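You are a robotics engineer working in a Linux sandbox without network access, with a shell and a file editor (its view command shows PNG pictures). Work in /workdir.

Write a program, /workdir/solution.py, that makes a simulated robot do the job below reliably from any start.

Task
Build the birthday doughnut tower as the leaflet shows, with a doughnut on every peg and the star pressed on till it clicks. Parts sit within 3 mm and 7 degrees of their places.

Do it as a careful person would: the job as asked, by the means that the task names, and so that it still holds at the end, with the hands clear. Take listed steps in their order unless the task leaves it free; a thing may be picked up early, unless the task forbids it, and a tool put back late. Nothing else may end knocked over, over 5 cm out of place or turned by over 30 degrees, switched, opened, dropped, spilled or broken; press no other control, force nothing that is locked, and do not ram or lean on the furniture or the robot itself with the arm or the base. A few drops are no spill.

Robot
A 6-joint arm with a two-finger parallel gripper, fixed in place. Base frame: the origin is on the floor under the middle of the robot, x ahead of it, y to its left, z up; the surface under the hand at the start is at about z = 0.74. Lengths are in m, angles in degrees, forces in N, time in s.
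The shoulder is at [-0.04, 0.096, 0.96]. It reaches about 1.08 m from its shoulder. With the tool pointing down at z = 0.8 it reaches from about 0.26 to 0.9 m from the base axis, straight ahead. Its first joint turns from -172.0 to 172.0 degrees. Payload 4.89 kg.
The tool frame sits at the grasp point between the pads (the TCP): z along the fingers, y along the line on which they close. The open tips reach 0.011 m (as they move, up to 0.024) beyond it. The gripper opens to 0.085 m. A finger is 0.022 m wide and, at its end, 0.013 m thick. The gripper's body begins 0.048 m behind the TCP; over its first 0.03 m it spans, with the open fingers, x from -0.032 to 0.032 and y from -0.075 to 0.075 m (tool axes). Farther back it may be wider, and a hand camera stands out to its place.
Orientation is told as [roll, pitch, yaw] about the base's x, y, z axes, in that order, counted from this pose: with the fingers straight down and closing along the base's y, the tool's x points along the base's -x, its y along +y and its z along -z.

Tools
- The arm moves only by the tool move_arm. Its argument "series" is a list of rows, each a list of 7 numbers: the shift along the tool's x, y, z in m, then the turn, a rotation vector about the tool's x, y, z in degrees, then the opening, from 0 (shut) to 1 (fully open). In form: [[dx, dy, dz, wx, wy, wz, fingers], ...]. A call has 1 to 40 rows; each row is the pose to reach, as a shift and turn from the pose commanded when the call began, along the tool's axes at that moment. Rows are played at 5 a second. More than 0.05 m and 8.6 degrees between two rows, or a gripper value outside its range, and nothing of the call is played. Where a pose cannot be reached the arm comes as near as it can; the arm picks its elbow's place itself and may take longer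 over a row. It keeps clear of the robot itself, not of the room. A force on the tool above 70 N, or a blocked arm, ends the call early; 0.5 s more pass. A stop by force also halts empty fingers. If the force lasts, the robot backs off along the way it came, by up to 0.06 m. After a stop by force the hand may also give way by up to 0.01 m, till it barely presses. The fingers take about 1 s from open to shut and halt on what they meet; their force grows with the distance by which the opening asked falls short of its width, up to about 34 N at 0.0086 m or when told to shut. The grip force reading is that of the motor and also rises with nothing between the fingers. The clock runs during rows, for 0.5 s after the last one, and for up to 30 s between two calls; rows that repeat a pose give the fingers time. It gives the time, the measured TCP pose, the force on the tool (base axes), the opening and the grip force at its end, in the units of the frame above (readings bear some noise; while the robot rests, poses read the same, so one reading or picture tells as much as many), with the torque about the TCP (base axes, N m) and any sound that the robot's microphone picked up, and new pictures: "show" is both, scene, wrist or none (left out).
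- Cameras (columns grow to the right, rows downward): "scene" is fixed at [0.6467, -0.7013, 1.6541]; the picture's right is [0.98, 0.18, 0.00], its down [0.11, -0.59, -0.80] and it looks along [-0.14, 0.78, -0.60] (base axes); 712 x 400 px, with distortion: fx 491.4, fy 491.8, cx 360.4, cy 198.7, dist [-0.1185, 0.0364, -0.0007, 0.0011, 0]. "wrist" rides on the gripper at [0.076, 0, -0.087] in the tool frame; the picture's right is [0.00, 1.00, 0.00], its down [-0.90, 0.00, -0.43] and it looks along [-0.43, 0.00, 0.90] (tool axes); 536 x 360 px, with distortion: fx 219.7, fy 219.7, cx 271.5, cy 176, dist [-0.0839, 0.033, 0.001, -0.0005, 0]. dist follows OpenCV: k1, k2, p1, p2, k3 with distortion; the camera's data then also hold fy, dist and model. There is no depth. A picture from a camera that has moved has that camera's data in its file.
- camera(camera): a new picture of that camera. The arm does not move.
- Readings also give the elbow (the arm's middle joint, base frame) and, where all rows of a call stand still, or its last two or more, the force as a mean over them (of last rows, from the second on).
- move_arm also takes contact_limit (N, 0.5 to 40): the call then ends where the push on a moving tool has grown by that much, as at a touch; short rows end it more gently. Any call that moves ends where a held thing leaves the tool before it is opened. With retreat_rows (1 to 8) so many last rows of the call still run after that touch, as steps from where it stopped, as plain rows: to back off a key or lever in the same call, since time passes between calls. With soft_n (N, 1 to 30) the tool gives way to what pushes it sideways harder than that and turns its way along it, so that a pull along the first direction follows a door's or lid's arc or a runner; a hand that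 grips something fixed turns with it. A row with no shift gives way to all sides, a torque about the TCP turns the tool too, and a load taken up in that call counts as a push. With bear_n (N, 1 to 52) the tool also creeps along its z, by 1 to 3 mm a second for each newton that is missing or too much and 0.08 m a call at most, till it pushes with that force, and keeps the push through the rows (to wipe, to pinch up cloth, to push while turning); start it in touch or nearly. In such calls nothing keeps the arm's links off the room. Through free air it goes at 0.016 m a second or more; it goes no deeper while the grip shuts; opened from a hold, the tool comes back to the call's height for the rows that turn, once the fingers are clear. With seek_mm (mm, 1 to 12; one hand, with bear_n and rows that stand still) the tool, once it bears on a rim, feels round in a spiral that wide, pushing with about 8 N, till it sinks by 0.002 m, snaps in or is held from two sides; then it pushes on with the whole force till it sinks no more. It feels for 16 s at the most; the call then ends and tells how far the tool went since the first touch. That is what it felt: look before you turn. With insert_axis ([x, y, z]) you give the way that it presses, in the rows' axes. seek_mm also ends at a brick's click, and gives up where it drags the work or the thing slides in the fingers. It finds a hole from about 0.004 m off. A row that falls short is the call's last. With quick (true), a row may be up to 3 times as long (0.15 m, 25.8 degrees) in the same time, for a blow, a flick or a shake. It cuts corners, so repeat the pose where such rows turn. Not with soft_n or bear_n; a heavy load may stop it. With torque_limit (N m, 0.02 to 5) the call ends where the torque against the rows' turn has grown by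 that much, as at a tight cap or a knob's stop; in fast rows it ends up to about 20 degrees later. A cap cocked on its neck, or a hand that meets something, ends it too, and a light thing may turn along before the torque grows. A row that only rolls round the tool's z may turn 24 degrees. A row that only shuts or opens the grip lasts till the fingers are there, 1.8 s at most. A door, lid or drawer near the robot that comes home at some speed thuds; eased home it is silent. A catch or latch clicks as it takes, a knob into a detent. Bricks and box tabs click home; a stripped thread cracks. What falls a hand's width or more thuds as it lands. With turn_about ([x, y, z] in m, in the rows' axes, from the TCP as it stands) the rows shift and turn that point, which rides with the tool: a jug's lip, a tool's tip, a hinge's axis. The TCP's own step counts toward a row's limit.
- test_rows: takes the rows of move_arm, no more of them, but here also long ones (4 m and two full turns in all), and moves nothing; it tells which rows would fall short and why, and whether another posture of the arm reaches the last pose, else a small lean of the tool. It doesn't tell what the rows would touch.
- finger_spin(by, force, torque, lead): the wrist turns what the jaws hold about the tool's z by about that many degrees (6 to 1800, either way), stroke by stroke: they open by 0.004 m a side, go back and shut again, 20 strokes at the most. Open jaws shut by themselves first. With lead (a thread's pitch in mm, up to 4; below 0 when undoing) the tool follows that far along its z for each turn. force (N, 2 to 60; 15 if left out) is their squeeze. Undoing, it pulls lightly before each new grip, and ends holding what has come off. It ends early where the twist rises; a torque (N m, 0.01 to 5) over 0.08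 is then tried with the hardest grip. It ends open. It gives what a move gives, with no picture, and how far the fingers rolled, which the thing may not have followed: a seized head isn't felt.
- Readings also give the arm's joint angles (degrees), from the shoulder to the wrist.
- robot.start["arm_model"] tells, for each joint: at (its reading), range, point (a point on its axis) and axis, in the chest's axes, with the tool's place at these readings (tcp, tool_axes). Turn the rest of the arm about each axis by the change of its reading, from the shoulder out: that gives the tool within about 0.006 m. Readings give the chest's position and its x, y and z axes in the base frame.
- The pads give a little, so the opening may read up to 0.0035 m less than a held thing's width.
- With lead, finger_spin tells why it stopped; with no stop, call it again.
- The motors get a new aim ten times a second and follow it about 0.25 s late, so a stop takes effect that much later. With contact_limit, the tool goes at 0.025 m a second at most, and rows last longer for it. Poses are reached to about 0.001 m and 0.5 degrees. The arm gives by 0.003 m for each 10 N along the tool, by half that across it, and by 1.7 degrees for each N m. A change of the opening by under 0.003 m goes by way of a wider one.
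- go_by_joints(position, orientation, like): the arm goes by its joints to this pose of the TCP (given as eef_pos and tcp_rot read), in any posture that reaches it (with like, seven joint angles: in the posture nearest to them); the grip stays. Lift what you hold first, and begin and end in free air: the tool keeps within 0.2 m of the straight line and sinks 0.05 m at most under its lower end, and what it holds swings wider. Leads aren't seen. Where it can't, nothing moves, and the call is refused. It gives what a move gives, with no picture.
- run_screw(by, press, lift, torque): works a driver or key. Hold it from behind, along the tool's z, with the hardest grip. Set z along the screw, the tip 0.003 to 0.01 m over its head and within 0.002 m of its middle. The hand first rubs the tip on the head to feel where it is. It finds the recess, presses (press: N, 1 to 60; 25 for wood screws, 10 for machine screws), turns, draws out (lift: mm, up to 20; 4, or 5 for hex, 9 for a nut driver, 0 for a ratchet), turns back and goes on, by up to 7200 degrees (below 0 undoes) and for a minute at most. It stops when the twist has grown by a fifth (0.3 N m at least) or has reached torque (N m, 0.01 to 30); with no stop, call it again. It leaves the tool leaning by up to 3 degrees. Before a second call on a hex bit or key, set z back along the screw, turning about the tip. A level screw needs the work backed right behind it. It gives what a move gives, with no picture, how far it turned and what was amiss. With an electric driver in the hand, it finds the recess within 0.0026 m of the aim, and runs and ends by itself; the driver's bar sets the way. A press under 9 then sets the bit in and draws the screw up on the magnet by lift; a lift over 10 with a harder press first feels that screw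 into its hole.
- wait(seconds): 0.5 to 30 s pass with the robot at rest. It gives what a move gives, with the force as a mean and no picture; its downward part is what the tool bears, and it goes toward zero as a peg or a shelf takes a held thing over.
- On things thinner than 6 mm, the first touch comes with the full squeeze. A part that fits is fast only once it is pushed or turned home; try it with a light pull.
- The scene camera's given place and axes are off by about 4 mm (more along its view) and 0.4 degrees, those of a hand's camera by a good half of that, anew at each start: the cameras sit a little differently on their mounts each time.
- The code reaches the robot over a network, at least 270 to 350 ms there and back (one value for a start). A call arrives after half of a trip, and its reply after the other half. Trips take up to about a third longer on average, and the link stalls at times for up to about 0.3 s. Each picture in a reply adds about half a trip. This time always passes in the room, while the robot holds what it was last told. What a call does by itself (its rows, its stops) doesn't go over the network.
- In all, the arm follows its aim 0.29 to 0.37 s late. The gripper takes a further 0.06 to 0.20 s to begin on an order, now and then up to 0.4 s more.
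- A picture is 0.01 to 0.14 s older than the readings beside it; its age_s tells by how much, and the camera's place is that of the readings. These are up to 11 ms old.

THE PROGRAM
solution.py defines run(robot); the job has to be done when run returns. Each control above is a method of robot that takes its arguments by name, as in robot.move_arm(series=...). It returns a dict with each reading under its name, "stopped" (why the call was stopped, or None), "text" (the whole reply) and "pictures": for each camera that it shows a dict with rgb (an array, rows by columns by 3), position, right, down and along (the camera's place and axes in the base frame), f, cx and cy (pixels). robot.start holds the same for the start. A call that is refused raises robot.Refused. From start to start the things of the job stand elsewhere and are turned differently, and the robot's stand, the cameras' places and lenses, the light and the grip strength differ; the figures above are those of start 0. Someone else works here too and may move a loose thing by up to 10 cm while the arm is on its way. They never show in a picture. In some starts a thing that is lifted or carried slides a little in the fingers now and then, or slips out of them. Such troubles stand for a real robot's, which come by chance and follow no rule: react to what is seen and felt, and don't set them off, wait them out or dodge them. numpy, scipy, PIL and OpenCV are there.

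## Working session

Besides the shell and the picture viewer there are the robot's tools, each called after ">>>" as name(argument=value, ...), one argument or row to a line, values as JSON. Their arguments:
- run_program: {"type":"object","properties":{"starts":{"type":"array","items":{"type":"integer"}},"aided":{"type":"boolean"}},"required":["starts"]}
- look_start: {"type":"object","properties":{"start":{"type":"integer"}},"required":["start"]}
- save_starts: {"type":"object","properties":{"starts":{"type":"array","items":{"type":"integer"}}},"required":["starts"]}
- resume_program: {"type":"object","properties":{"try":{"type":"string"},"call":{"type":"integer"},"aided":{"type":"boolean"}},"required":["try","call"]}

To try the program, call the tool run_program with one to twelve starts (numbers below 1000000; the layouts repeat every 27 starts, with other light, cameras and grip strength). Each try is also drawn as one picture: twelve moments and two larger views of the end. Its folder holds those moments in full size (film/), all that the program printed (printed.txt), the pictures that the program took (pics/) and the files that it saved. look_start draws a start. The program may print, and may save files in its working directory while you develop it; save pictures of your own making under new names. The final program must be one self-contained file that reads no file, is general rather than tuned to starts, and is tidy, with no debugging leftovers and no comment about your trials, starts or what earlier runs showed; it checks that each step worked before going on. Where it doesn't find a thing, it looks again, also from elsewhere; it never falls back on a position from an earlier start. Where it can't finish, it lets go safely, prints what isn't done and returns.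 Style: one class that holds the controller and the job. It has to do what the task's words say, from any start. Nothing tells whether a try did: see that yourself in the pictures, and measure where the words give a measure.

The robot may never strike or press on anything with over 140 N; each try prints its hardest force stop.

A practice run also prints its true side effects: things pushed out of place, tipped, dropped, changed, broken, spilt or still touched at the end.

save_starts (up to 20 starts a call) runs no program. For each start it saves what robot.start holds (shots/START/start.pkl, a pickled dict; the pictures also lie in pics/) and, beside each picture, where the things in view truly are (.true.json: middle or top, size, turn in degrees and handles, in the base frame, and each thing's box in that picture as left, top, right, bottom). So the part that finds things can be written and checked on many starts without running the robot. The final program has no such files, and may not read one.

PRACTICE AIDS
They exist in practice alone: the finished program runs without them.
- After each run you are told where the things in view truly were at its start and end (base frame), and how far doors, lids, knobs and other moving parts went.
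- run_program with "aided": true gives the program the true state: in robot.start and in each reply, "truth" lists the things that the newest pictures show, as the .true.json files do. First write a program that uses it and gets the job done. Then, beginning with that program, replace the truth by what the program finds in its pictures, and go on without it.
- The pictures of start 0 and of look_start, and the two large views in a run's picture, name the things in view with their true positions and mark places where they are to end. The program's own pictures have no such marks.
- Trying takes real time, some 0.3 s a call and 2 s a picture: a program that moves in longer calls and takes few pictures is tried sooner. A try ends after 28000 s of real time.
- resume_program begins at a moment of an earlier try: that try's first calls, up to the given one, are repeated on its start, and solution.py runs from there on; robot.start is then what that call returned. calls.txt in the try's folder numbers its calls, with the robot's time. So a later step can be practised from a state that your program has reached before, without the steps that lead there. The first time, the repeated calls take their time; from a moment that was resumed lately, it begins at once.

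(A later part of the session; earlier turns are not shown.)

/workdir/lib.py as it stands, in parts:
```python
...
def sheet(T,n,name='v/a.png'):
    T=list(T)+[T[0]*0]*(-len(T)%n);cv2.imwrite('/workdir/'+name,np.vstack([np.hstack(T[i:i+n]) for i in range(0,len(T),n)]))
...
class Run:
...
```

```bash
cd /workdir && for s in 3501 3505 3507 3511; do echo "=== $s"; n=$(grep -n DROPPED runs/023_start$s/dev.txt | tail -1 | cut -d: -f1); grep DROPPED runs/023_start$s/dev.txt; tail -n +$n runs/023_start$s/dev.txt | cut -c1-190 | head -32; done
```

```text
=== 3501
206   606   90 DROPPED chocolate row 1 29 [-37.6 844.4 845.6] to tower 564
396  1118  115 DROPPED short pillar row 5 16 [543.9 435.9 889.1] to tower 182
441  1253  125 DROPPED top plate row 16 19 [362.7 445.8 994.2] to tower 1
538  1490  137 DROPPED white row 9 20 [214.4 527.3 950.1] to tower 168
560  1570  151 DROPPED white row 22 24 [ 361.2  442.1 1017.4] to tower 4
560  1570  151 DROPPED white row 22 24 [ 361.2  442.1 1017.4] to tower 4
560  1570  151 PRINT Setback: the white slipped out of the fingers. (last fit 0.17 [-0.2  0.   0.1])
566  1592  162 stock [562, 564, 566] [361.2 442.1] lacking {}
566  1592  162     white [185.1 538.4 756.6] tilt 0 score 0.84 
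566  1592  162     white [350.4 563.6 815.6] tilt 85 score 0.51 
572  1624  163 stock [568, 570, 572] [185.1 538.4] lacking {}
572  1624  163     white [185.3 538.8 756.4] tilt 0 score 0.86 
572  1624  163 plan white [185.3 538.8 756.4] cost 0.0+0.2+0.0 w 55/71/64 tilts 0 0 tcp [ 0.   0.  24.7]
576  1637  163   standoff score 0.84 [ 0.   0.4 -0.2] 
580  1646  164   grip w 54.8 d [-0.  -0.  -0.3] [ 0.   0.2 -0. ] score 0.40 
583  1658  164   grip w 54.8 d [-0.  -0.   0.3] [ 0.   0.2 -0. ] score 0.32 
583  1658  164   tower True score 0.87 [0.2 0.1]
585  1665  164   lower 3 N: 0.8 [-0.1  0.1] [0.3, 0.1, 0.3]
585  1665  164   centred after 0 [0.2 0.3 0.4]
589  1672  164   sits True white 0 [-0.   0.2  2.3] tilt 0 yaw 1.1 score 0.79 
595  1693  165   tower True score 0.78 [-0.4  0.5]
595  1693  165   tower True score 0.85 [ 0.4 -0.1]
595  1693  166   sits True white 0 [-0.1 -0.2  1.1] tilt 0 yaw 0.8 score 0.86 
595  1693  169 plan white [350.4 563.6 815.6] cost 1.9+1.0+0.6 w 55/71/64 tilts 57 30 tcp [-3.5  0.  27.6]
598  1709  169   standoff score 0.67 [ 0.   3.6 -0. ] 
602  1718  169 PRINT Setback: the fingers did not get the white. (last fit 0.67 [ 0.   3.6 -0. ])
608  1744  182 stock [604, 606, 608] [350.4 563.6] lacking {'white': 1}
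615  1775  191 stock [610, 613, 615] [350.4 563.6] lacking {}
615  1775  191     white [277.1 382.5 767.7] tilt 78 score 0.65 
621  1801  201 stock [617, 619, 621] [277.1 382.5] lacking {}
621  1801  201     white [322.1 452.3 777.2] tilt 74 score 0.68 
621  1801  202 plan white [322.1 452.3 777.2] NONE
621  1801  204 plan white [322.1 452.3 777.2] NONE
621  1801  205 plan white [322.1 452.3 777.2] NONE
621  1801  205 PRINT Setback: no way to grasp the white was found. (last fit 0.40 [-2.1 -1.1 -0.9])
627  1830  217 stock [623, 625, 627] [322.1 452.3] lacking {}
627  1830  217     white [326.1 466.5 784.1] tilt 85 score 0.49 
=== 3505
 41   156   56 DROPPED long pillar row 10 12 [543.9 418.  867.3] to tower 0
252   772   86 DROPPED middle plate row 4 19 [835.5 299.5 880.3] to tower 315
354  1066  102 DROPPED pink row 9 29 [362.3 780.2 872.9] to tower 405
455  1370  119 DROPPED top plate row 0 17 [707.7 110.5 852.2] to tower 348
512  1532  136 DROPPED white row 8 19 [391.9 495.5 928.4] to tower 171
603  1808  155 DROPPED star row 11 16 [ 543.6  398.9 1056.6] to tower 19
603  1808  155 DROPPED star row 11 16 [ 543.6  398.9 1056.6] to tower 19
603  1808  155 PRINT Setback: the star slipped out of the fingers. (last fit 0.08 [0.1 0.1 0. ])
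609  1827  156 stock [605, 607, 609] [543.6 398.9] lacking {'star': 1}
627  1877  158 stock [611, 613, 615, 617, 619, 621, 623, 625, 627] [413.5 421.3] lacking {'star': 1}
635  1906  161 stock [629, 631, 633, 635] [544.  418.1] lacking {'star': 1}
652  1955  164 stock [638, 640, 642, 644, 646, 648, 650, 652] [413.5 421.3] lacking {'star': 1}
660  1982  165 stock [654, 656, 658, 660] [544.  418.1] lacking {'star': 1}
679  2038  168 stock [663, 665, 667, 669, 671, 673, 675, 677, 679] [413.5 421.3] lacking {'star': 1}
687  2066  170 stock [681, 683, 685, 687] [544.  418.1] lacking {'star': 1}
704  2116  173 stock [690, 692, 694, 696, 698, 700, 702, 704] [413.5 421.3] lacking {'star': 1}
712  2143  175 stock [706, 708, 710, 712] [544.  418.1] lacking {'star': 1}
731  2198  177 stock [715, 717, 719, 721, 723, 725, 727, 729, 731] [413.5 421.3] lacking {'star': 1}
739  2226  179 stock [733, 735, 737, 739] [544.  418.1] lacking {'star': 1}
756  2275  181 stock [742, 744, 746, 748, 750, 752, 754, 756] [413.5 421.3] lacking {'star': 1}
764  2302  185 stock [758, 760, 762, 764] [544.  418.1] lacking {'star': 1}
783  2360  187 stock [767, 769, 771, 773, 775, 777, 779, 781, 783] [413.5 421.3] lacking {'star': 1}
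791  2388  190 stock [785, 787, 789, 791] [544.  418.1] lacking {'star': 1}
808  2437  192 stock [794, 796, 798, 800, 802, 804, 806, 808] [413.5 421.3] lacking {'star': 1}
816  2464  196 stock [810, 812, 814, 816] [544.  418.1] lacking {'star': 1}
835  2522  199 stock [819, 821, 823, 825, 827, 829, 831, 833, 835] [413.5 421.3] lacking {'star': 1}
843  2551  201 stock [837, 839, 841, 843] [544.  418.1] lacking {'star': 1}
860  2600  203 stock [846, 848, 850, 852, 854, 856, 858, 860] [413.5 421.3] lacking {'star': 1}
868  2628  206 stock [862, 864, 866, 868] [544.  418.1] lacking {'star': 1}
887  2684  209 stock [871, 873, 875, 877, 879, 881, 883, 885, 887] [413.5 421.3] lacking {'star': 1}
895  2712  211 stock [889, 891, 893, 895] [544.  418.1] lacking {'star': 1}
912  2761  214 stock [898, 900, 902, 904, 906, 908, 910, 912] [413.5 421.3] lacking {'star': 1}
920  2789  216 stock [914, 916, 918, 920] [544.  418.1] lacking {'star': 1}
939  2845  218 stock [923, 925, 927, 929, 931, 933, 935, 937, 939] [413.5 421.3] lacking {'star': 1}
947  2873  220 stock [941, 943, 945, 947] [544.  418.1] lacking {'star': 1}
964  2921  222 stock [950, 952, 954, 956, 958, 960, 962, 964] [413.5 421.3] lacking {'star': 1}
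972  2949  225 stock [966, 968, 970, 972] [544.  418.1] lacking {'star': 1}
991  3005  227 stock [975, 977, 979, 981, 983, 985, 987, 989, 991] [413.5 421.3] lacking {'star': 1}
=== 3507
145   453   67 DROPPED chocolate row 9 13 [388.7 523.4 871.5] to tower 92
346  1119  172 DROPPED middle plate row 11 16 [497.9 474.6 938.7] to tower 28
346  1119  172 DROPPED middle plate row 11 16 [497.9 474.6 938.7] to tower 28
346  1119  172 PRINT Setback: the middle plate slipped out of the fingers. (last fit 0.34 [-0.1 -0.2  5.7])
352  1142  187 stock [348, 350, 352] [497.9 474.6] lacking {'middle plate': 1}
352  1142  187     top plate [525.1 271.  793.5] tilt 0 score 0.91 ERR [0.1 2.  1. ] tilt 0/0
352  1142  187     star [398.6 342.6 776.2] tilt 0 score 0.74 
370  1207  208 stock [354, 356, 358, 360, 362, 364, 366, 368, 370] [413.5 421.3] lacking {'middle plate': 1}
370  1207  208     top plate [525.5 270.7 793.3] tilt 0 score 0.95 ERR [0.5 1.7 0.8] tilt 0/0
370  1207  208     short pillar [631.6 181.2 765.8] tilt 0 score 0.83 ERR [0.6 1.2 0.3] tilt 0/0 yaw -0.8
370  1207  208     star [398.7 342.6 776.6] tilt 0 score 0.72 
378  1253  222 stock [372, 374, 376, 378] [473.6 488.9] lacking {'middle plate': 1}
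378  1253  222     star [398.7 342.7 776. ] tilt 0 score 0.64 
394  1309  244 stock [380, 382, 384, 386, 388, 390, 392, 394] [413.5 421.3] lacking {'middle plate': 1}
394  1309  244     top plate [525.5 270.6 793.6] tilt 0 score 0.96 ERR [0.5 1.6 1.1] tilt 0/0
394  1309  244     short pillar [630.8 180.8 768.2] tilt 0 score 0.77 ERR [-0.2  0.8  2.7] tilt 0/0 yaw 0.8
394  1309  244     star [398.6 342.7 776.5] tilt 0 score 0.75 
402  1357  259 stock [396, 398, 400, 402] [473.6 488.9] lacking {'middle plate': 1}
402  1357  259     star [398.8 342.7 776. ] tilt 0 score 0.65 
420  1421  284 stock [404, 406, 408, 410, 412, 414, 416, 418, 420] [413.5 421.3] lacking {'middle plate': 1}
420  1421  284     top plate [525.2 270.7 793.5] tilt 0 score 0.95 ERR [0.2 1.7 1. ] tilt 0/0
420  1421  284     short pillar [631.1 181.6 766.6] tilt 0 score 0.85 ERR [0.1 1.6 1.1] tilt 0/0 yaw -1.3
420  1421  284     star [398.5 342.9 776.5] tilt 0 score 0.71 
428  1470  300 stock [422, 424, 426, 428] [473.6 488.9] lacking {'middle plate': 1}
428  1470  300     star [398.8 342.7 776. ] tilt 0 score 0.65 
444  1529  326 stock [430, 432, 434, 436, 438, 440, 442, 444] [413.5 421.3] lacking {'middle plate': 1}
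444  1529  326     top plate [525.3 270.7 793.6] tilt 0 score 0.96 ERR [0.3 1.7 1.1] tilt 0/0
444  1529  326     short pillar [630.8 181.  767.5] tilt 0 score 0.75 ERR [-0.2  1.   2. ] tilt 0/0 yaw 1.1
444  1529  326     star [398.5 342.9 776.3] tilt 0 score 0.74 
452  1580  341 stock [446, 448, 450, 452] [473.6 488.9] lacking {'middle plate': 1}
452  1580  341     star [398.8 342.6 776.2] tilt 0 score 0.65 
470  1645  368 stock [454, 456, 458, 460, 462, 464, 466, 468, 470] [413.5 421.3] lacking {'middle plate': 1}
470  1645  368     top plate [525.3 270.6 793.6] tilt 0 score 0.95 ERR [0.3 1.6 1.1] tilt 0/0
470  1645  368     short pillar [631.  181.2 766.9] tilt 0 score 0.83 ERR [0.  1.2 1.4] tilt 0/0 yaw -0.9
=== 3511
 64   226   72 DROPPED star row 8 13 [629.1 217.5 867.5] to tower 204
201   616   89 DROPPED chocolate row 16 21 [417.9 375.3 889.2] to tower 92
361  1141  170 DROPPED pink row 7 20 [417.2 475.3 877.3] to tower 131
377  1190  172 DROPPED pink row 19 24 [537.5 396.7 928.6] to tower 32
393  1239  176 DROPPED pink row 6 34 [248.4 893.5 921.8] to tower 574
393  1239  176 DROPPED pink row 6 34 [248.4 893.5 921.8] to tower 574
393  1239  176 PRINT Setback: the pink slipped out of the fingers. (last fit 0.09 [-0.3 -0.   0.6])
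399  1257  177 stock [395, 397, 399] [527.7 799.4] lacking {'pink': 3}
399  1257  177     pink [526.7 799.7 751.9] tilt 0 score 0.84 
399  1257  177 plan pink [526.7 799.7 751.9] cost 1.0+0.1+0.1 w 55/71/64 tilts 15 15 tcp [-4.1  0.  26.7]
402  1266  178   standoff score 0.86 [ 0.5  0.2 -0.4] 
406  1276  178   grip w 55.6 d [-0.   0.  -0.1] [-0.  -0.3  0. ] score 0.05 
409  1293  179   grip w 55.6 d [0. 0. 0.] [-0.  -0.3  0. ] score 0.07 
409  1293  180   tower True score 0.72 [-0.2  0.6]
411  1298  180   lower 3 N: 0.0 [0.4 0.6] [-0.2, -0.3, 0.6]
413  1301  180   centred after 2 [-0.4 -0.5  2.2]
417  1307  180   sits True pink 2 [ 0.1 -0.5 -0.7] tilt 0 yaw -19.0 score 0.85 
423  1324  181 stock [419, 421, 423] [526.7 799.7] lacking {'pink': 3}
439  1370  202 stock [425, 427, 429, 431, 433, 435, 437, 439] [413.5 421.3] lacking {'pink': 1}
439  1370  202     top plate [615.2  91.2 793.4] tilt 0 score 0.94 ERR [0.2 0.2 0.9] tilt 0/0
439  1370  202     star [627.9 283.9 752.7] tilt 105 score 0.83 
439  1370  202     short pillar [492.1 164.  752. ] tilt 91 score 0.67 ERR [-0.3  0.6 -0.1] tilt 91/90 yaw 3.3
439  1370  202     pink [374.6 503.1 759.7] tilt 13 score 0.86 ERR [ 0.6  1.1 -0.7] tilt 13/11
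445  1411  208 stock [441, 443, 445] [374.6 503.1] lacking {'pink': 1}
445  1411  208     pink [374.3 503.4 760.4] tilt 12 score 0.84 ERR [0.3 1.4 0. ] tilt 12/11
445  1411  208     white [248.5 515.2 756.4] tilt 0 score 0.83 
445  1411  208 plan pink [374.3 503.4 760.4] cost 0.0+0.3+0.0 w 55/71/64 tilts 12 0 tcp [ 0.   0.  24.7]
449  1431  208   standoff score 0.79 [-0.2 -0.1 -0. ] ERR [0.1 1.2 0. ] tilt 12/11
453  1440  208   grip w 55.4 d [-0.2 -0.   0.6] [ 0.   0.2 -0. ] score 0.46 ERR [-0.5 -0.1  0.7] tilt 12/11
456  1452  209   grip w 55.4 d [-0. -0. -0.] [ 0.   0.1 -0. ] score 0.07 ERR [-1.  -0.2  0.5] tilt 0/1
456  1452  209   tower True score 0.80 [-0.2 -0. ]
458  1456  209   lower 3 N: 9.1 [-0.5  0.8] [0.2, 1.0, -0.6]
459  1458  209   lower 6 N: -1.2 [-0.2  0.2] [-1.6, -0.6, 4.1]
459  1458  209   centred after 0 [-0.6  0.  -0.6]
463  1466  209   sits True pink 0 [ 0.4 -0.4 -0.4] tilt 0 yaw -19.4 score 0.77 ERR [ 0.3  0.9 -0.6] tilt 0/0
469  1484  210 stock [465, 467, 469] [244.6 898.5] lacking {'pink': 1}
469  1484  210     pink [244.1 898.6 752.1] tilt 0 score 0.86 ERR [0.1 0.6 0.7] tilt 0/0
```

```bash
cd /workdir && for s in 3511 3515 3517 3519 3520 3522; do echo "=== $s"; grep -E "DROPPED|PRINT|STOPPED" runs/023_start$s/dev.txt | cut -c1-130 | head -30; done; ls runs/023_start3511; ls runs/023_start3511/film
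```

```text
=== 3511
 64   226   72 DROPPED star row 8 13 [629.1 217.5 867.5] to tower 204
 64   226   72 PRINT Setback: the star slipped out of the fingers. (last fit 0.07 [-0.  -0.   0.3])
201   616   89 DROPPED chocolate row 16 21 [417.9 375.3 889.2] to tower 92
201   616   89 PRINT Setback: the chocolate slipped out of the fingers. (last fit 0.16 [ 1.  -0.5  2.2])
361  1141  170 DROPPED pink row 7 20 [417.2 475.3 877.3] to tower 131
361  1141  170 PRINT Setback: the pink slipped out of the fingers. (last fit 0.10 [0.4 0.1 0.5])
377  1190  172 DROPPED pink row 19 24 [537.5 396.7 928.6] to tower 32
377  1190  172 PRINT Setback: the pink slipped out of the fingers. (last fit 0.12 [-0.2  0.1 -0.5])
393  1239  176 DROPPED pink row 6 34 [248.4 893.5 921.8] to tower 574
393  1239  176 PRINT Setback: the pink slipped out of the fingers. (last fit 0.09 [-0.3 -0.   0.6])
1020  3711  883 PRINT Stopped, as the step with the pink could not be finished. Not done: pink, short pillar, top plate, white, st
=== 3515
134   409   68 DROPPED chocolate row 0 22 [425.4 618.5 836.9] to tower 283
134   409   68 PRINT Setback: the chocolate slipped out of the fingers. (last fit 0.16 [-0.   0.3 -0.6])
232   684   79 PRINT Setback: the fingers did not get the chocolate. (last fit 0.85 [ 0.2  0.7 -1. ])
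276   812   89 DROPPED middle plate row 16 17 [580.9 379.6 945.7] to tower 3
276   812   89 PRINT Setback: the middle plate slipped out of the fingers. (last fit 0.41 [-0.1 -0.1  6.3])
345  1010  102 DROPPED pink row 24 28 [581.7 435.4 987.1] to tower 53
345  1010  102 PRINT Setback: the pink slipped out of the fingers. (last fit 0.08 [-1.1  0.4 -0.7])
481  1471  190 DROPPED short pillar row 14 27 [574.1 216.8 914.8] to tower 165
481  1471  190 PRINT Setback: the short pillar slipped out of the fingers. (last fit 0.20 [ 0.5  0.5 -0.1])
487  1494  199 PRINT Setback: no way to grasp the short pillar was found. (last fit 0.00 [0. 0. 0.])
493  1522  203 PRINT Setback: no way to grasp the short pillar was found. (last fit 0.75 [0. 0. 0.])
499  1543  207 PRINT Setback: no way to grasp the short pillar was found. (last fit 0.75 [-0. -0.  0.])
505  1564  211 PRINT Setback: no way to grasp the short pillar was found. (last fit 0.74 [ 0. -0.  0.])
511  1586  215 PRINT Setback: no way to grasp the short pillar was found. (last fit 0.75 [0. 0. 0.])
517  1607  218 PRINT Setback: no way to grasp the short pillar was found. (last fit 0.75 [0. 0. 0.])
517  1607  218 PRINT Stopped, as the step with the short pillar could not be finished. Not done: short pillar, top plate, white, s
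=== 3517
 71   239   60 DROPPED chocolate row 11 13 [453.6 440.9 874.6] to tower 91
 71   239   60 PRINT Setback: the chocolate slipped out of the fingers. (last fit 0.09 [0.  0.2 0.8])
 90   289   62 DROPPED chocolate row 4 16 [485.3 439.5 896.2] to tower 62
 90   289   62 PRINT Setback: the chocolate slipped out of the fingers. (last fit 0.82 [-0.4  0.3 -0. ])
135   417   68 PRINT Setback: the chocolate would not go into its place. (last fit 0.86 [0. 0. 0.])
189   580   79 PRINT Setback: the chocolate would not go into its place. (last fit 0.87 [0.  0.1 0. ])
243   742   90 PRINT Setback: the chocolate would not go into its place. (last fit 0.87 [-0.  0.  0.])
298   911  103 PRINT Setback: the chocolate would not go into its place. (last fit 0.85 [0.  0.2 0. ])
454  1353  130 PRINT Setback: the chocolate would not go into its place. (last fit 0.75 [ 0.  -0.2  0. ])
508  1524  148 PRINT Setback: the chocolate would not go into its place. (last fit 0.73 [ 0.1 -0.1  0. ])
508  1524  148 PRINT Stopped, as the step with the chocolate could not be finished. Not done: chocolate, middle plate, pink, short
=== 3519
 41   155   58 DROPPED long pillar row 7 16 [641.4 255.2 863.3] to tower 130
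 41   155   58 PRINT Setback: the long pillar slipped out of the fingers. (last fit 0.46 [-0.1 -0.3  0.5])
243   722   84 DROPPED chocolate row 11 28 [451.7 690.7 857.1] to tower 361
243   722   84 PRINT Setback: the chocolate slipped out of the fingers. (last fit 0.08 [ 0.  -0.  -0.4])
288   858   95 DROPPED middle plate row 6 24 [914.2 236.1 914.1] to tower 386
288   858   95 PRINT Setback: the middle plate slipped out of the fingers. (last fit 0.43 [ 0.1 -0.3  4.6])
405  1183  116 DROPPED short pillar row 13 15 [543.6 343.  952.1] to tower 2
405  1183  116 PRINT Setback: the short pillar slipped out of the fingers. (last fit 0.24 [ 0.2 -0.3  2.2])
498  1447  131 DROPPED white row 9 21 [416.2 499.6 930.6] to tower 203
498  1447  131 PRINT Setback: the white slipped out of the fingers. (last fit 0.25 [ 0.4 -0.2  1. ])
538  1568  138 DROPPED star row 17 23 [ 579.6  341.9 1033. ] to tower 36
538  1568  138 PRINT Setback: the star slipped out of the fingers. (last fit 0.16 [-0.   0.   0.2])
544  1592  147 PRINT Setback: no way to grasp the star was found. (last fit 0.14 [-1.4 -0.8  0.5])
551  1624  152 PRINT Setback: no way to grasp the star was found. (last fit 0.72 [ 0. -0. -0.])
558  1651  157 PRINT Setback: no way to grasp the star was found. (last fit 0.71 [-0.  0. -0.])
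565  1677  163 PRINT Setback: no way to grasp the star was found. (last fit 0.71 [ 0.  0. -0.])
572  1705  168 PRINT Setback: no way to grasp the star was found. (last fit 0.72 [ 0.  0. -0.])
579  1732  172 PRINT Setback: no way to grasp the star was found. (last fit 0.72 [-0.  0. -0.])
579  1732  172 PRINT Stopped, as the step with the star could not be finished. Not done: star. (last fit 0.72 [-0.  0. -0.])
=== 3520
 40   156   58 DROPPED long pillar row 0 13 [487.4 177.1 854.5] to tower 240
 40   156   58 PRINT Setback: the long pillar slipped out of the fingers. (last fit 0.39 [ 0.5 -0.9  1.3])
109   364   70 DROPPED chocolate row 11 18 [376.5 395.  847.3] to tower 100
109   364   70 PRINT Setback: the chocolate slipped out of the fingers. (last fit 0.11 [0.2 0.  0.4])
119   388   71 DROPPED chocolate row 12 17 [424.9 358.1 869.4] to tower 76
119   388   71 PRINT Setback: the chocolate slipped out of the fingers. (last fit 0.09 [ 0.3  0.  -0.4])
209   650   88 PRINT Setback: the chocolate would not go into its place. (last fit 0.71 [ 0.  -0.3  0. ])
263   815  103 PRINT Setback: the chocolate would not go into its place. (last fit 0.71 [ 0.  -0.3  0. ])
350  1060  119 PRINT Setback: the chocolate would not go into its place. (last fit 0.68 [ 0.1 -0.5 -0. ])
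408  1236  131 PRINT Setback: the chocolate would not go into its place. (last fit 0.67 [ 0.  -0.4 -0. ])
446  1348  142 PRINT Setback: the chocolate cannot be put down as it is held. (last fit 0.68 [ 0.  -0.5 -0. ])
537  1619  160 PRINT Setback: the chocolate would not go into its place. (last fit 0.67 [ 0.1 -0.5 -0. ])
579  1739  174 PRINT Setback: the chocolate cannot be put down as it is held. (last fit 0.68 [ 0.1 -0.5 -0. ])
635  1917  193 PRINT Setback: the chocolate would not go into its place. (last fit 0.68 [ 0.1 -0.5 -0. ])
635  1917  193 PRINT Stopped, as the step with the chocolate could not be finished. Not done: chocolate, middle plate, pink, short
=== 3522
 41   157   64 DROPPED long pillar row 9 13 [539.4 350.6 888.6] to tower 3
 41   157   64 PRINT Setback: the long pillar slipped out of the fingers. (last fit 0.35 [-0.   0.2  0.8])
144   435   79 DROPPED chocolate row 27 29 [569.5 268.  915.8] to tower 88
144   435   79 PRINT Setback: the chocolate slipped out of the fingers. (last fit 0.10 [ 0.3 -0.1 -0.7])
189   565   88 PRINT Setback: the chocolate would not go into its place. (last fit 0.74 [-0.1 -0.2  0. ])
327   932  106 DROPPED middle plate row 18 20 [536.2 348.3 969.8] to tower 1
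327   932  106 PRINT Setback: the middle plate slipped out of the fingers. (last fit 0.46 [-0.  -0.3  7.5])
346  1007  125 PRINT Setback: the fingers did not get the middle plate. (last fit 0.76 [-0.3 -0.1 -0. ])
360  1054  128 PRINT Setback: the fingers did not get the middle plate. (last fit 0.68 [-0.2  0.6  0.2])
373  1094  130 PRINT Setback: the fingers did not get the middle plate. (last fit 0.73 [-0.2  0.1  0.1])
386  1134  132 PRINT Setback: the fingers did not get the middle plate. (last fit 0.79 [0.3 0.2 0.2])
399  1172  135 PRINT Setback: the fingers did not get the middle plate. (last fit 0.75 [-0.2  0.2  0.1])
412  1210  137 PRINT Setback: the fingers did not get the middle plate. (last fit 0.78 [-0.   0.7  0.1])
412  1210  137 PRINT Stopped, as the step with the middle plate could not be finished. Not done: middle plate, pink, short pillar,
calls.txt
dev.pkl
dev.txt
film
film.png
pics
printed.txt
solution.py
00_0s.png
01_66s.png
02_207s.png
03_327s.png
04_511s.png
05_796s.png
06_1219s.png
07_1500s.png
08_1871s.png
09_2319s.png
10_3227s.png
11_3714s.png
```

```bash
cd /workdir && cat > t54.py <<'E'
# sheet of wrist pictures by call number:  RUN:n,n,n RUN:n,n ...
from lib import *
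T=[]
for a in sys.argv[1:]:
    name,ns=a.split(':'); r=Run(name)
    for n in map(int,ns.split(',')):
        n=min(r.pic,key=lambda k:abs(k-n))
        im=cv2.imread(r.pic[n]); h,w=im.shape[:2]; im=im[10:330,w//2-190:w//2+190].copy(); cv2.putText(im,f'{name[-4:]} {n}',(4,20),0,.6,(0,255,0),2); T.append(im)
sheet(T,4)
E
python t54.py 023_start3501:562,619,625,627 023_start3505:605,607,609,631 023_start3507:348,350,352,374
```

```text
(no output)
```

View /workdir/v/a.png

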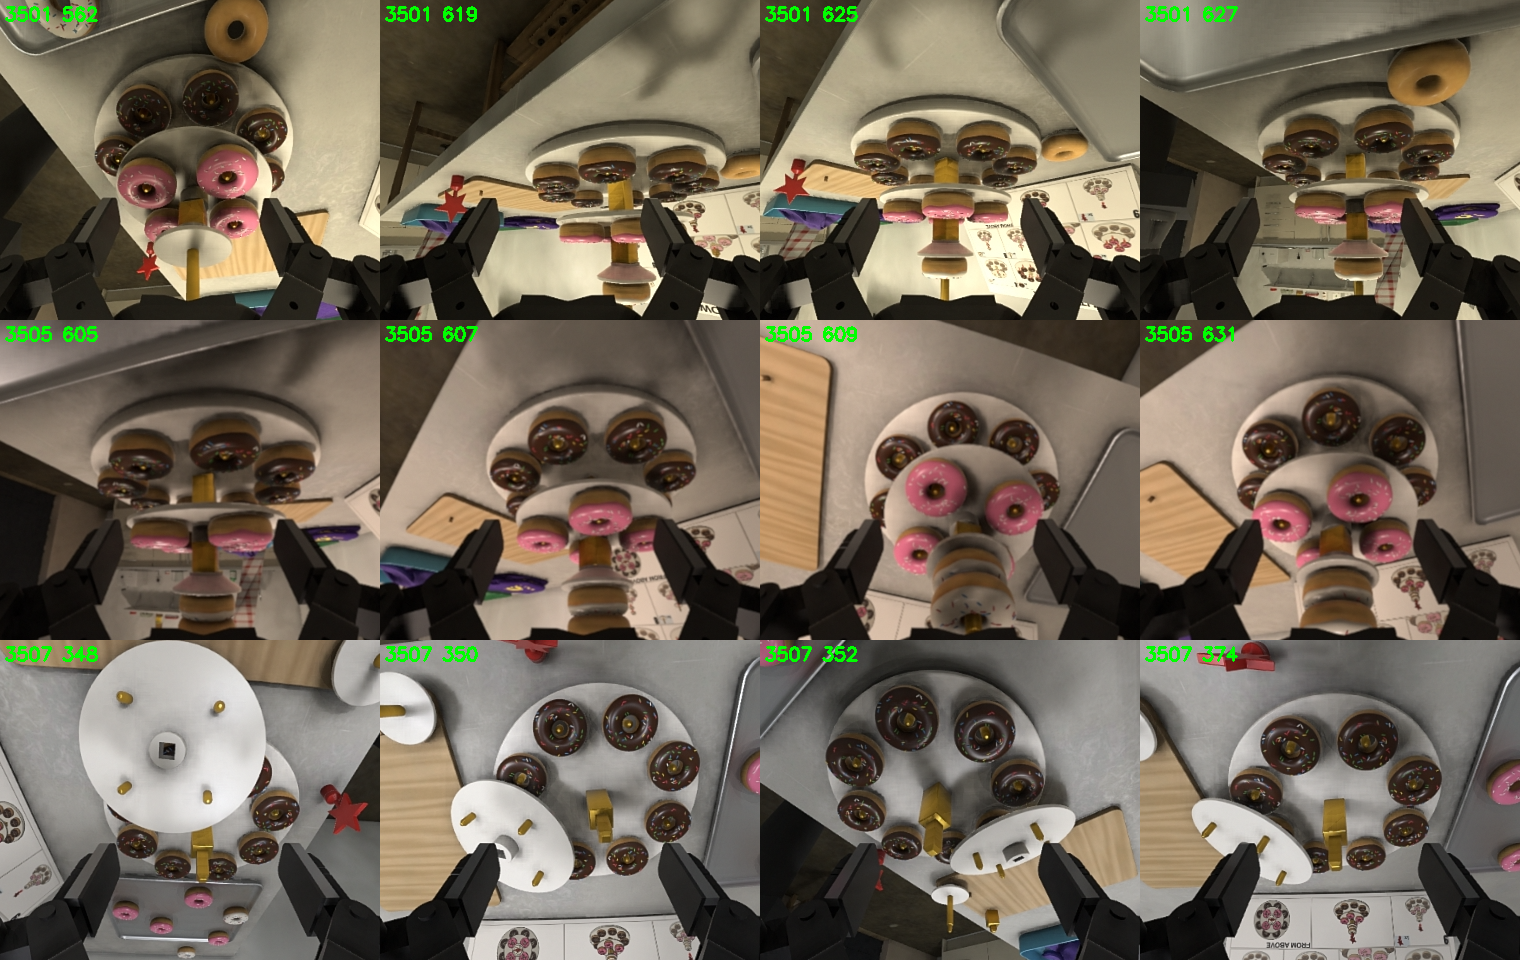

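```bash
cd /workdir && python t54.py 023_start3511:379,381,383,437 023_start3515:483,485,487,493 023_start3517:73,92,94,130 023_start3519:540,542,544,551 && cp v/a.png v/b.png && python t54.py 023_start3520:111,121,123,205 023_start3522:146,329,331,340 ; for s in 3511 3517 3520 3522; do echo == $s; grep -A7 DROPPED runs/023_start$s/dev.txt | grep -v PRINT| cut -c1-150 | tail -26; done
```

```text
== 3511
207   635   95 plan chocolate [410.8 923.1 751.8] cost 1.9+0.3+0.5 w 55/71/64 tilts 30 30 tcp [-3.5  0.  27.6]
210   648   96   standoff score 0.86 [ 0.2  0.9 -1.2] ERR [ 1.   1.  -0.8] tilt 1/0
214   657   96   grip w 54.1 d [-0.1  0.  -0.3] [ 0.   0.1 -0. ] score 0.09 ERR [-0.5  0.1  0.1] tilt 0/0
217   672   96   grip w 54.1 d [-0.   0.  -0.1] [-0.  -0.3  0. ] score 0.13 ERR [-1.   0.1  0.1] tilt 0/0
--
361  1141  170 DROPPED pink row 7 20 [417.2 475.3 877.3] to tower 131
367  1162  171 stock [363, 365, 367] [143.9 619.1] lacking {'pink': 1}
367  1162  171     pink [143.6 619.7 755.8] tilt 0 score 0.84 ERR [-0.4  0.7  0.5] tilt 0/0
367  1162  171     white [248.  619.7 756. ] tilt 0 score 0.77 
367  1162  171 plan pink [143.6 619.7 755.8] cost 0.5+0.0+0.0 w 55/71/64 tilts 0 0 tcp [ 0.   0.  27.2]
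370  1172  172   standoff score 0.84 [-0.3  0.1 -0.1] ERR [-0.7  0.7  0.4] tilt 0/0
374  1181  172   grip w 55.7 d [-0.1  0.  -0.2] [ 0.   0.1 -0. ] score 0.12 ERR [-1.3  0.2  0.4] tilt 0/0
377  1190  172 DROPPED pink row 19 24 [537.5 396.7 928.6] to tower 32
383  1209  173 stock [379, 381, 383] [229.8 902.4] lacking {'pink': 2}
383  1209  173     pink [229.4 904.  752.1] tilt 0 score 0.83 ERR [0.4 1.  0.8] tilt 0/0
383  1209  173 plan pink [229.4 904.  752.1] cost 0.8+0.4+0.0 w 55/71/64 tilts 7 8 tcp [-2.1  0.  27.1]
386  1222  174   standoff score 0.83 [-0.7  0.3 -0.2] ERR [-0.2  1.3  0.6] tilt 0/0
390  1231  174   grip w 55.5 d [0.  0.  0.3] [ 0.  -0.1 -0. ] score 0.09 ERR [-0.9  0.2  0.6] tilt 0/0
392  1238  176 HEARD thud
393  1239  176 DROPPED pink row 6 34 [248.4 893.5 921.8] to tower 574
399  1257  177 stock [395, 397, 399] [527.7 799.4] lacking {'pink': 3}
399  1257  177     pink [526.7 799.7 751.9] tilt 0 score 0.84 
399  1257  177 plan pink [526.7 799.7 751.9] cost 1.0+0.1+0.1 w 55/71/64 tilts 15 15 tcp [-4.1  0.  26.7]
402  1266  178   standoff score 0.86 [ 0.5  0.2 -0.4] 
406  1276  178   grip w 55.6 d [-0.   0.  -0.1] [-0.  -0.3  0. ] score 0.05 
409  1293  179   grip w 55.6 d [0. 0. 0.] [-0.  -0.3  0. ] score 0.07 
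== 3517
 71   239   60 DROPPED chocolate row 11 13 [453.6 440.9 874.6] to tower 91
 71   239   60 plan chocolate [336.8 601.6 755.5] cost 0.0+0.1+0.0 w 55/71/64 tilts 0 0 tcp [ 0.   0.  24.7]
 74   247   60   standoff score 0.80 [-0.1  0.3 -1. ] ERR [ 0.6 -0.1 -0.8] tilt 1/0
 78   257   61   grip w 55.7 d [-0.2  0.  -0.7] [-0.   0.8 -0. ] score 0.10 ERR [0.3 0.2 0.1] tilt 1/0
 81   266   61   grip w 55.7 d [-0.1 -0.  -0.3] [-0.   0.4  0. ] score 0.14 ERR [0.3 0.  0. ] tilt 1/0
 81   266   61   tower True score 0.82 [-0.4  0.3]
 83   270   61   lower 3 N: 14.1 [0.3 0.3] [0.0, 0.6, -0.2]
--
 90   289   62 DROPPED chocolate row 4 16 [485.3 439.5 896.2] to tower 62
 96   309   65 stock [92, 94, 96] [388.5 653.6] lacking {'chocolate': 2}
 96   309   65     pink [388.6 549.3 755.9] tilt 0 score 0.86 ERR [0.6 0.3 0.5] tilt 0/0
 96   309   65     pink [336.4 706.1 756.2] tilt 0 score 0.85 ERR [0.4 0.1 0.8] tilt 0/0
 96   309   65     white [284.1 654.1 756.9] tilt 0 score 0.75 
 96   309   65     chocolate [388.9 653.8 755.5] tilt 0 score 0.73 ERR [ 0.9 -0.2  0.2] tilt 0/0
 96   309   65     chocolate [493.3 654.2 754.8] tilt 0 score 0.73 ERR [ 0.3  0.2 -0.6] tilt 0/0
== 3520
 40   156   58 DROPPED long pillar row 0 13 [487.4 177.1 854.5] to tower 240
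 46   179   64 stock [42, 44, 46] [487.4 177.1] lacking {}
 46   179   64     top plate [589.6 220.3 794.4] tilt 0 score 0.92 ERR [ 0.6 -0.7  1.9] tilt 0/0
 46   179   64     star [616.3  89.2 785.8] tilt 0 score 0.68 
 46   179   64     long pillar [488.  176.4 773.8] tilt 0 score 0.62 ERR [ 1.  -0.6  1.3] tilt 0/0 yaw 2.8
 46   179   64 plan long pillar [488.  176.4 773.8] cost 0.0+0.2+0.0 w 24/40/33 tilts 0 0 tcp [ 0.   0.  48.2]
 49   192   64   standoff score 0.60 [0.1 0.1 0. ] ERR [ 1.1 -0.5  1.3] tilt 0/0 yaw 1.4
--
109   364   70 DROPPED chocolate row 11 18 [376.5 395.  847.3] to tower 100
109   364   70 plan chocolate [265.7 601.3 755.6] cost 0.0+0.1+0.0 w 55/71/64 tilts 0 0 tcp [ 0.   0.  24.7]
112   371   71   standoff score 0.81 [ 0.3  0.9 -0.7] ERR [ 1.   0.2 -0.5] tilt 0/0
116   380   71   grip w 55.6 d [-0.1  0.  -1. ] [-0.   0.8  0. ] score 0.09 ERR [ 0.5 -0.4 -0.1] tilt 1/0
119   388   71 DROPPED chocolate row 12 17 [424.9 358.1 869.4] to tower 76
125   408   73 stock [121, 123, 125] [ 62.4 734. ] lacking {'chocolate': 2}
125   408   73     pink [108.6 653.6 757. ] tilt 0 score 0.81 ERR [ 0.6 -0.4  1.7] tilt 0/0
125   408   73     chocolate [ 62.3 735.2 752.4] tilt 0 score 0.71 ERR [ 0.3 -0.8  1. ] tilt 0/0
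125   408   73 plan chocolate [ 62.3 735.2 752.4] cost 0.0+0.0+0.0 w 55/71/64 tilts 0 0 tcp [ 0.   0.  24.7]
128   419   73   standoff score 0.72 [ 0.3  0.5 -1. ] ERR [ 0.6 -0.3  0. ] tilt 1/0
132   428   74   grip w 55.0 d [-0.1  0.  -0.2] [-0.   0.6  0. ] score 0.08 ERR [ 0.8 -0.5 -1. ] tilt 0/0
== 3522
 41   157   64 DROPPED long pillar row 9 13 [539.4 350.6 888.6] to tower 3
 47   178   70 stock [43, 45, 47] [539.4 350.6] lacking {}
 47   178   70     pink [388.7 478.9 756.7] tilt 0 score 0.86 ERR [ 0.7 -0.1  1.3] tilt 0/0
 47   178   70     star [695.8 290.9 776.3] tilt 0 score 0.75 
 47   178   70     chocolate [336.1 426.5 756. ] tilt 0 score 0.71 ERR [0.1 0.5 0.6] tilt 0/0
 47   178   70     short pillar [657.5 505.3 757.2] tilt 0 score 0.70 ERR [0.5 0.3 0.7] tilt 0/0 yaw -0.6
 47   178   70     long pillar [565.3 409.1 789.1] tilt 0 score 0.74 ERR [0.3 0.1 0.6] tilt 0/0 yaw -1.2
--
144   435   79 DROPPED chocolate row 27 29 [569.5 268.  915.8] to tower 88
150   456   84 stock [146, 148, 150] [493.9 584.3] lacking {'chocolate': 1}
150   456   84     pink [441.2 636.  756.7] tilt 0 score 0.82 
150   456   84     chocolate [493.4 583.9 756.3] tilt 0 score 0.65 ERR [0.4 0.9 0.9] tilt 0/0
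150   456   84 plan chocolate [493.4 583.9 756.3] cost 0.0+0.4+0.0 w 55/66/64 tilts 0 0 tcp [ 0.   0.  24.7]
153   467   84   standoff score 0.68 [ 0.3  0.4 -0.8] ERR [0.8 1.3 0.2] tilt 1/0
157   476   84   grip w 54.9 d [-0.  0.  1.] [0.  0.3 0. ] score 0.09 ERR [-0.9 -0.   0.1] tilt 0/0
--
327   932  106 DROPPED middle plate row 18 20 [536.2 348.3 969.8] to tower 1
333   952  123 stock [329, 331, 333] [536.2 348.3] lacking {}
333   952  123     pink [390.7 476.7 757. ] tilt 0 score 0.86 ERR [ 0.7 -0.3  1.7] tilt 0/0
333   952  123     short pillar [658.9 505.4 756.1] tilt 0 score 0.72 ERR [ 1.9  0.4 -0.4] tilt 0/0 yaw -3.4
333   952  123     star [746.9 299.8 748.6] tilt 88 score 0.77 
333   952  123     middle plate [621.4 264.4 780.7] tilt 18 score 0.43 ERR [ 5.8 -1.2 17.3] tilt 18/161 yaw -22.3
339   986  125 stock [335, 337, 339] [621.4 264.4] lacking {}
```

View /workdir/v/b.png

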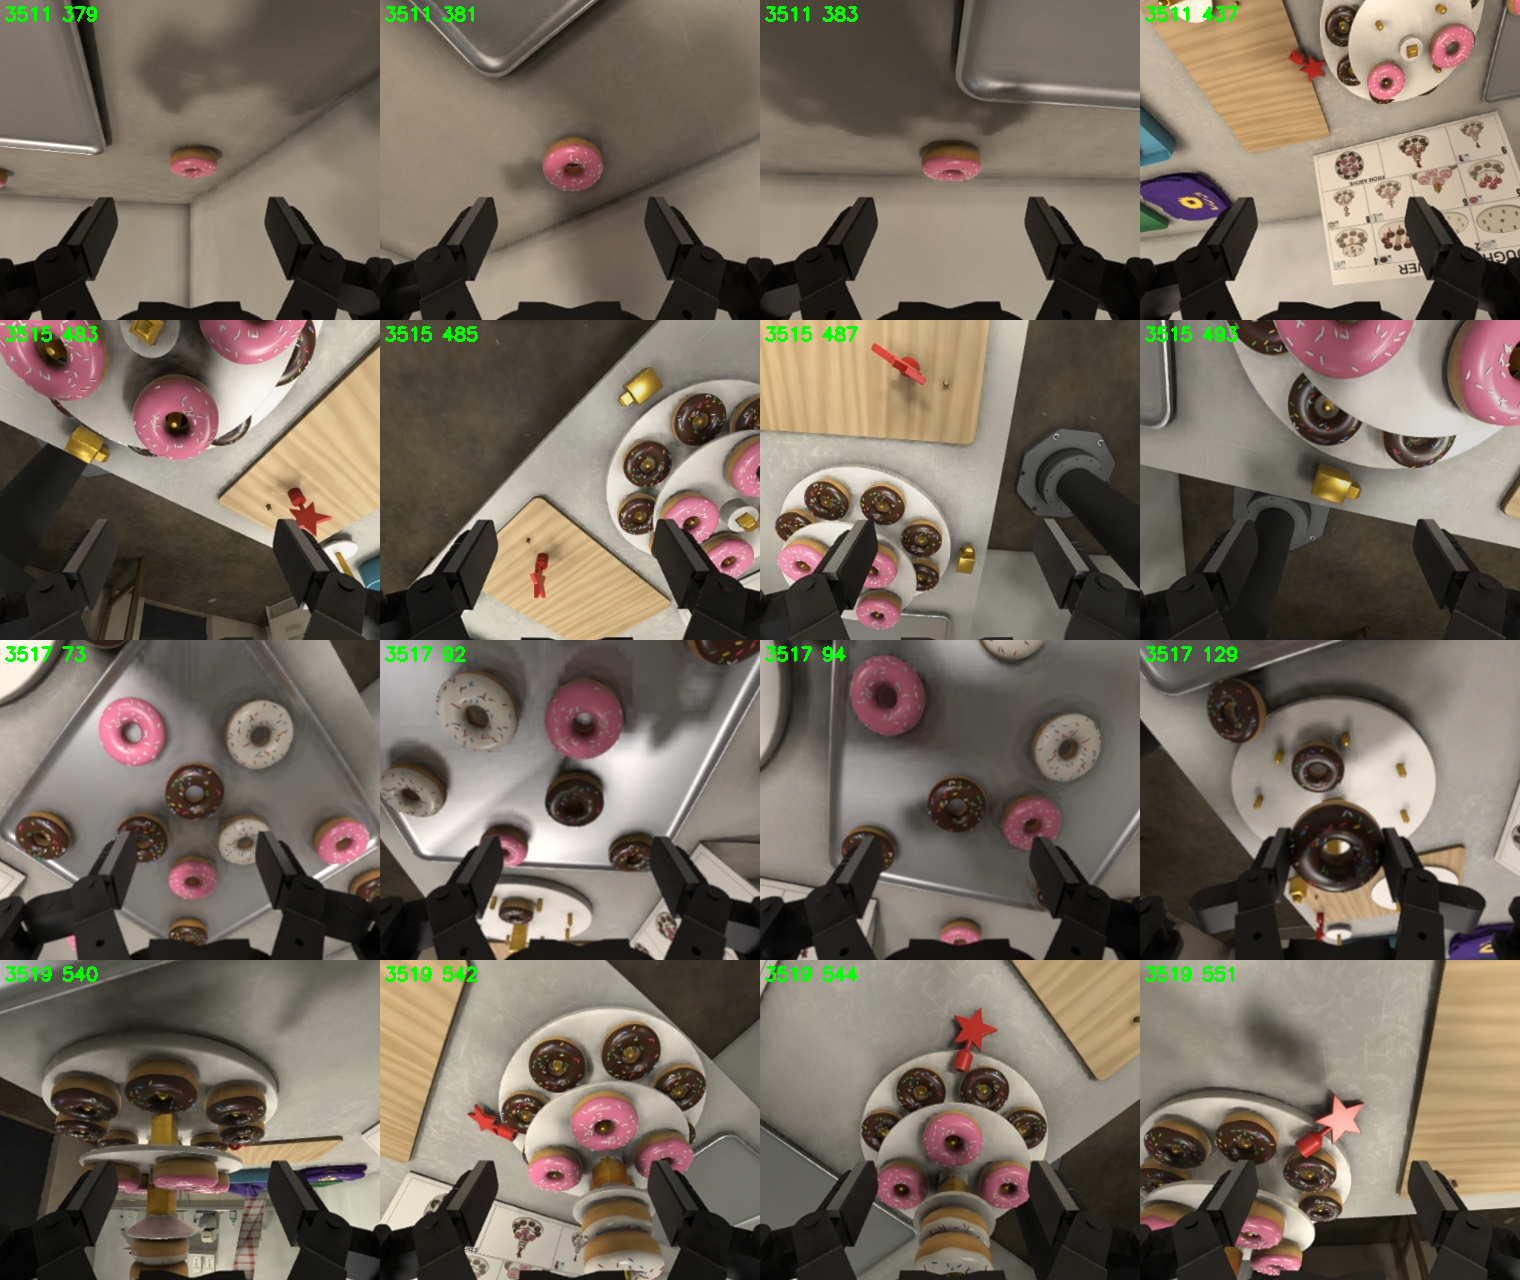

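View /workdir/v/a.png

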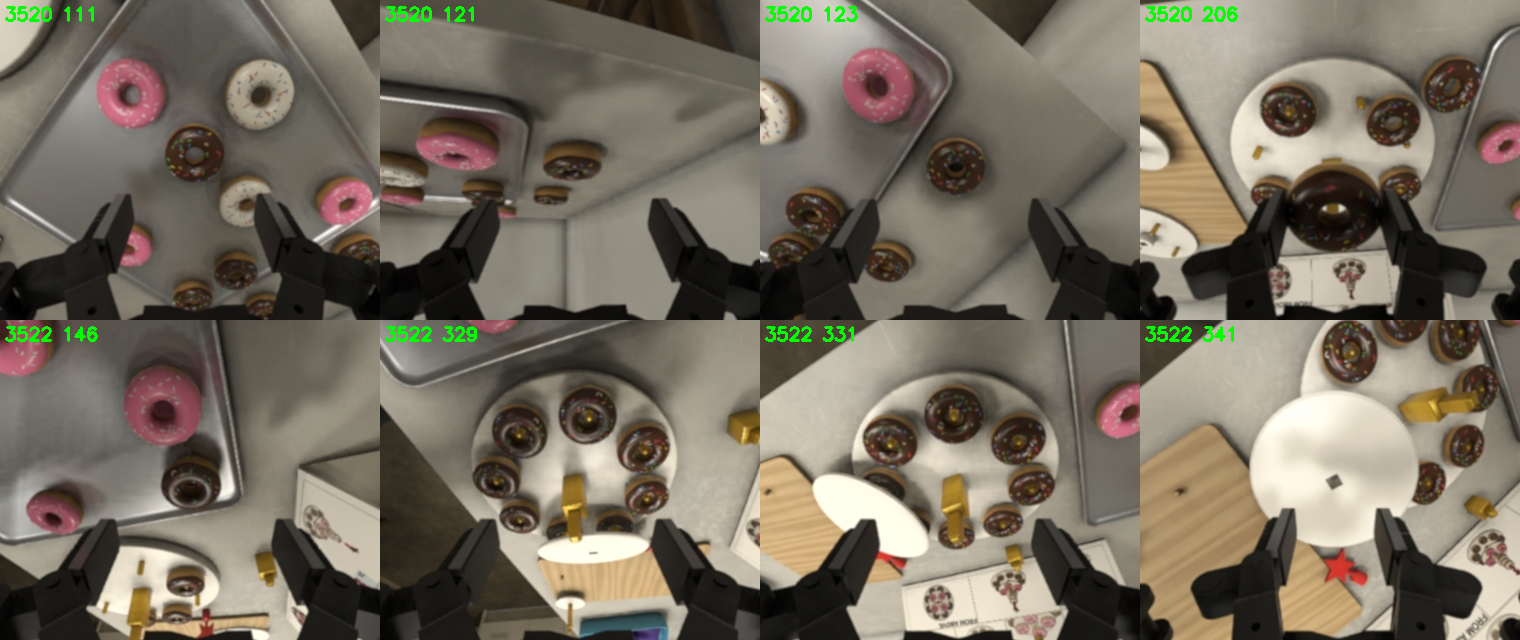

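```bash
cd /workdir && cat t53.py; python t53.py 2>&1 | tail -50; grep -c . /dev/null; cat runs/023_start3505/printed.txt | tail -8; grep -n "HEARD" runs/023_start3505/dev.txt
```

```text
from lib import *
import re
for d in sorted(glob.glob('runs/0*_start*')):
    if not os.path.exists(d+'/dev.pkl') or d<'runs/012': continue
    L=[l for l in open(d+'/dev.txt') if 'slipped out' in l and 'PRINT' in l]
    if not L: continue
    try: r=Run(d[5:])
    except Exception as e: continue
    base=r.state['things'][0].pose[:3,3]
    for l in L:
        n=int(l.split()[0]); o=r.log[n]; k=n
        while k>0 and not (len(r.log[k]['args']['series'])==1 and r.log[k]['grip_force']>5): k-=1
        p,q=np.array(o['eef_pos']),np.array(r.log[k]['eef_pos'])
        print(d[5:],re.search('the (.*) slipped',l)[1],'calls after grip',n-k,'dt %.1f'%(o['t']-r.log[k]['t']),'from pick %.0f up %.0f'%(np.hypot(*(p-q)[:2])*1e3,(p-q)[2]*1e3),'to tower %.0f'%(np.hypot(*(p-base)[:2])*1e3),(o['stopped'] or '')[:18],len(o['args']['series']))
023_start3501 top plate calls after grip 0 dt 0.0 from pick 0 up 0 to tower 1  1
023_start3501 white calls after grip 5 dt 9.7 from pick 121 up 180 to tower 168  1
023_start3501 white calls after grip 5 dt 12.7 from pick 537 up 249 to tower 4  1
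023_start3504 chocolate calls after grip 5 dt 10.9 from pick 410 up 105 to tower 92  1
023_start3504 pink calls after grip 5 dt 11.4 from pick 434 up 154 to tower 43  1
023_start3504 short pillar calls after grip 0 dt 0.0 from pick 0 up 0 to tower 187  1
023_start3504 star calls after grip 0 dt 0.0 from pick 0 up 0 to tower 256  1
023_start3505 long pillar calls after grip 0 dt 0.0 from pick 0 up 0 to tower 0  1
023_start3505 middle plate calls after grip 0 dt 0.0 from pick 0 up 0 to tower 315  1
023_start3505 pink calls after grip 5 dt 10.3 from pick 172 up 106 to tower 405  1
023_start3505 top plate calls after grip 0 dt 0.0 from pick 0 up 0 to tower 348  1
023_start3505 white calls after grip 5 dt 10.2 from pick 122 up 159 to tower 171  1
023_start3505 star calls after grip 0 dt 0.0 from pick 0 up 0 to tower 19  1
023_start3507 chocolate calls after grip 5 dt 10.1 from pick 195 up 101 to tower 92  1
023_start3507 middle plate calls after grip 0 dt 0.0 from pick 0 up 0 to tower 28  1
023_start3508 long pillar calls after grip 0 dt 0.0 from pick 0 up 0 to tower 288  1
023_start3508 chocolate calls after grip 4 dt 6.8 from pick 26 up 68 to tower 191  1
023_start3508 chocolate calls after grip 5 dt 10.3 from pick 92 up 148 to tower 476  1
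023_start3508 middle plate calls after grip 0 dt 0.0 from pick 0 up 0 to tower 30  1
023_start3508 pink calls after grip 4 dt 7.3 from pick 1 up 85 to tower 373  1
023_start3508 top plate calls after grip 0 dt 0.0 from pick 0 up 0 to tower 217  1
023_start3508 star calls after grip 0 dt 0.0 from pick 0 up 0 to tower 202  1
023_start3511 star calls after grip 0 dt 0.0 from pick 0 up 0 to tower 204  1
023_start3511 chocolate calls after grip 5 dt 11.3 from pick 341 up 120 to tower 92  1
023_start3511 pink calls after grip 5 dt 9.9 from pick 78 up 108 to tower 131  1
023_start3511 pink calls after grip 5 dt 12.0 from pick 453 up 156 to tower 32  1
023_start3511 pink calls after grip 2 dt 4.6 from pick 18 up 116 to tower 574  1
023_start3513 long pillar calls after grip 0 dt 0.0 from pick 0 up 0 to tower 198  1
023_start3513 middle plate calls after grip 0 dt 0.0 from pick 0 up 0 to tower 308  1
023_start3513 short pillar calls after grip 0 dt 0.0 from pick 0 up 0 to tower 310  1
023_start3513 top plate calls after grip 0 dt 0.0 from pick 0 up 0 to tower 135  1
023_start3513 star calls after grip 0 dt 0.0 from pick 0 up 0 to tower 174  1
023_start3515 chocolate calls after grip 4 dt 7.3 from pick 1 up 68 to tower 283  1
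023_start3515 middle plate calls after grip 0 dt 0.0 from pick 0 up 0 to tower 3  1
023_start3515 pink calls after grip 5 dt 13.7 from pick 514 up 222 to tower 53  1
023_start3515 short pillar calls after grip 0 dt 0.0 from pick 0 up 0 to tower 165  1
023_start3517 chocolate calls after grip 5 dt 10.0 from pick 130 up 103 to tower 91  1
023_start3517 chocolate calls after grip 14 dt 35.7 from pick 220 up 127 to tower 62  1
023_start3519 long pillar calls after grip 0 dt 0.0 from pick 0 up 0 to tower 130  1
023_start3519 chocolate calls after grip 5 dt 10.1 from pick 236 up 91 to tower 361  1
023_start3519 middle plate calls after grip 0 dt 0.0 from pick 0 up 0 to tower 386  1
023_start3519 short pillar calls after grip 0 dt 0.0 from pick 0 up 0 to tower 2  1
023_start3519 white calls after grip 5 dt 9.9 from pick 155 up 161 to tower 203  1
023_start3519 star calls after grip 0 dt 0.0 from pick 0 up 0 to tower 36  1
023_start3520 long pillar calls after grip 0 dt 0.0 from pick 0 up 0 to tower 240  1
023_start3520 chocolate calls after grip 5 dt 10.3 from pick 298 up 77 to tower 100  1
023_start3520 chocolate calls after grip 5 dt 10.6 from pick 291 up 99 to tower 76  1
023_start3522 long pillar calls after grip 0 dt 0.0 from pick 0 up 0 to tower 3  1
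023_start3522 chocolate calls after grip 5 dt 13.0 from pick 593 up 147 to tower 88  1
023_start3522 middle plate calls after grip 0 dt 0.0 from pick 0 up 0 to tower 1  1
0
Setback: the long pillar slipped out of the fingers.
Setback: the middle plate slipped out of the fingers.
Setback: the pink slipped out of the fingers.
Setback: the top plate slipped out of the fingers.
Setback: the white slipped out of the fingers.
Setback: the star slipped out of the fingers.
Stopped, as the step with the star could not be finished. Not done: star.
259:511  1530  136 HEARD thud
306:602  1806  155 HEARD thud
```

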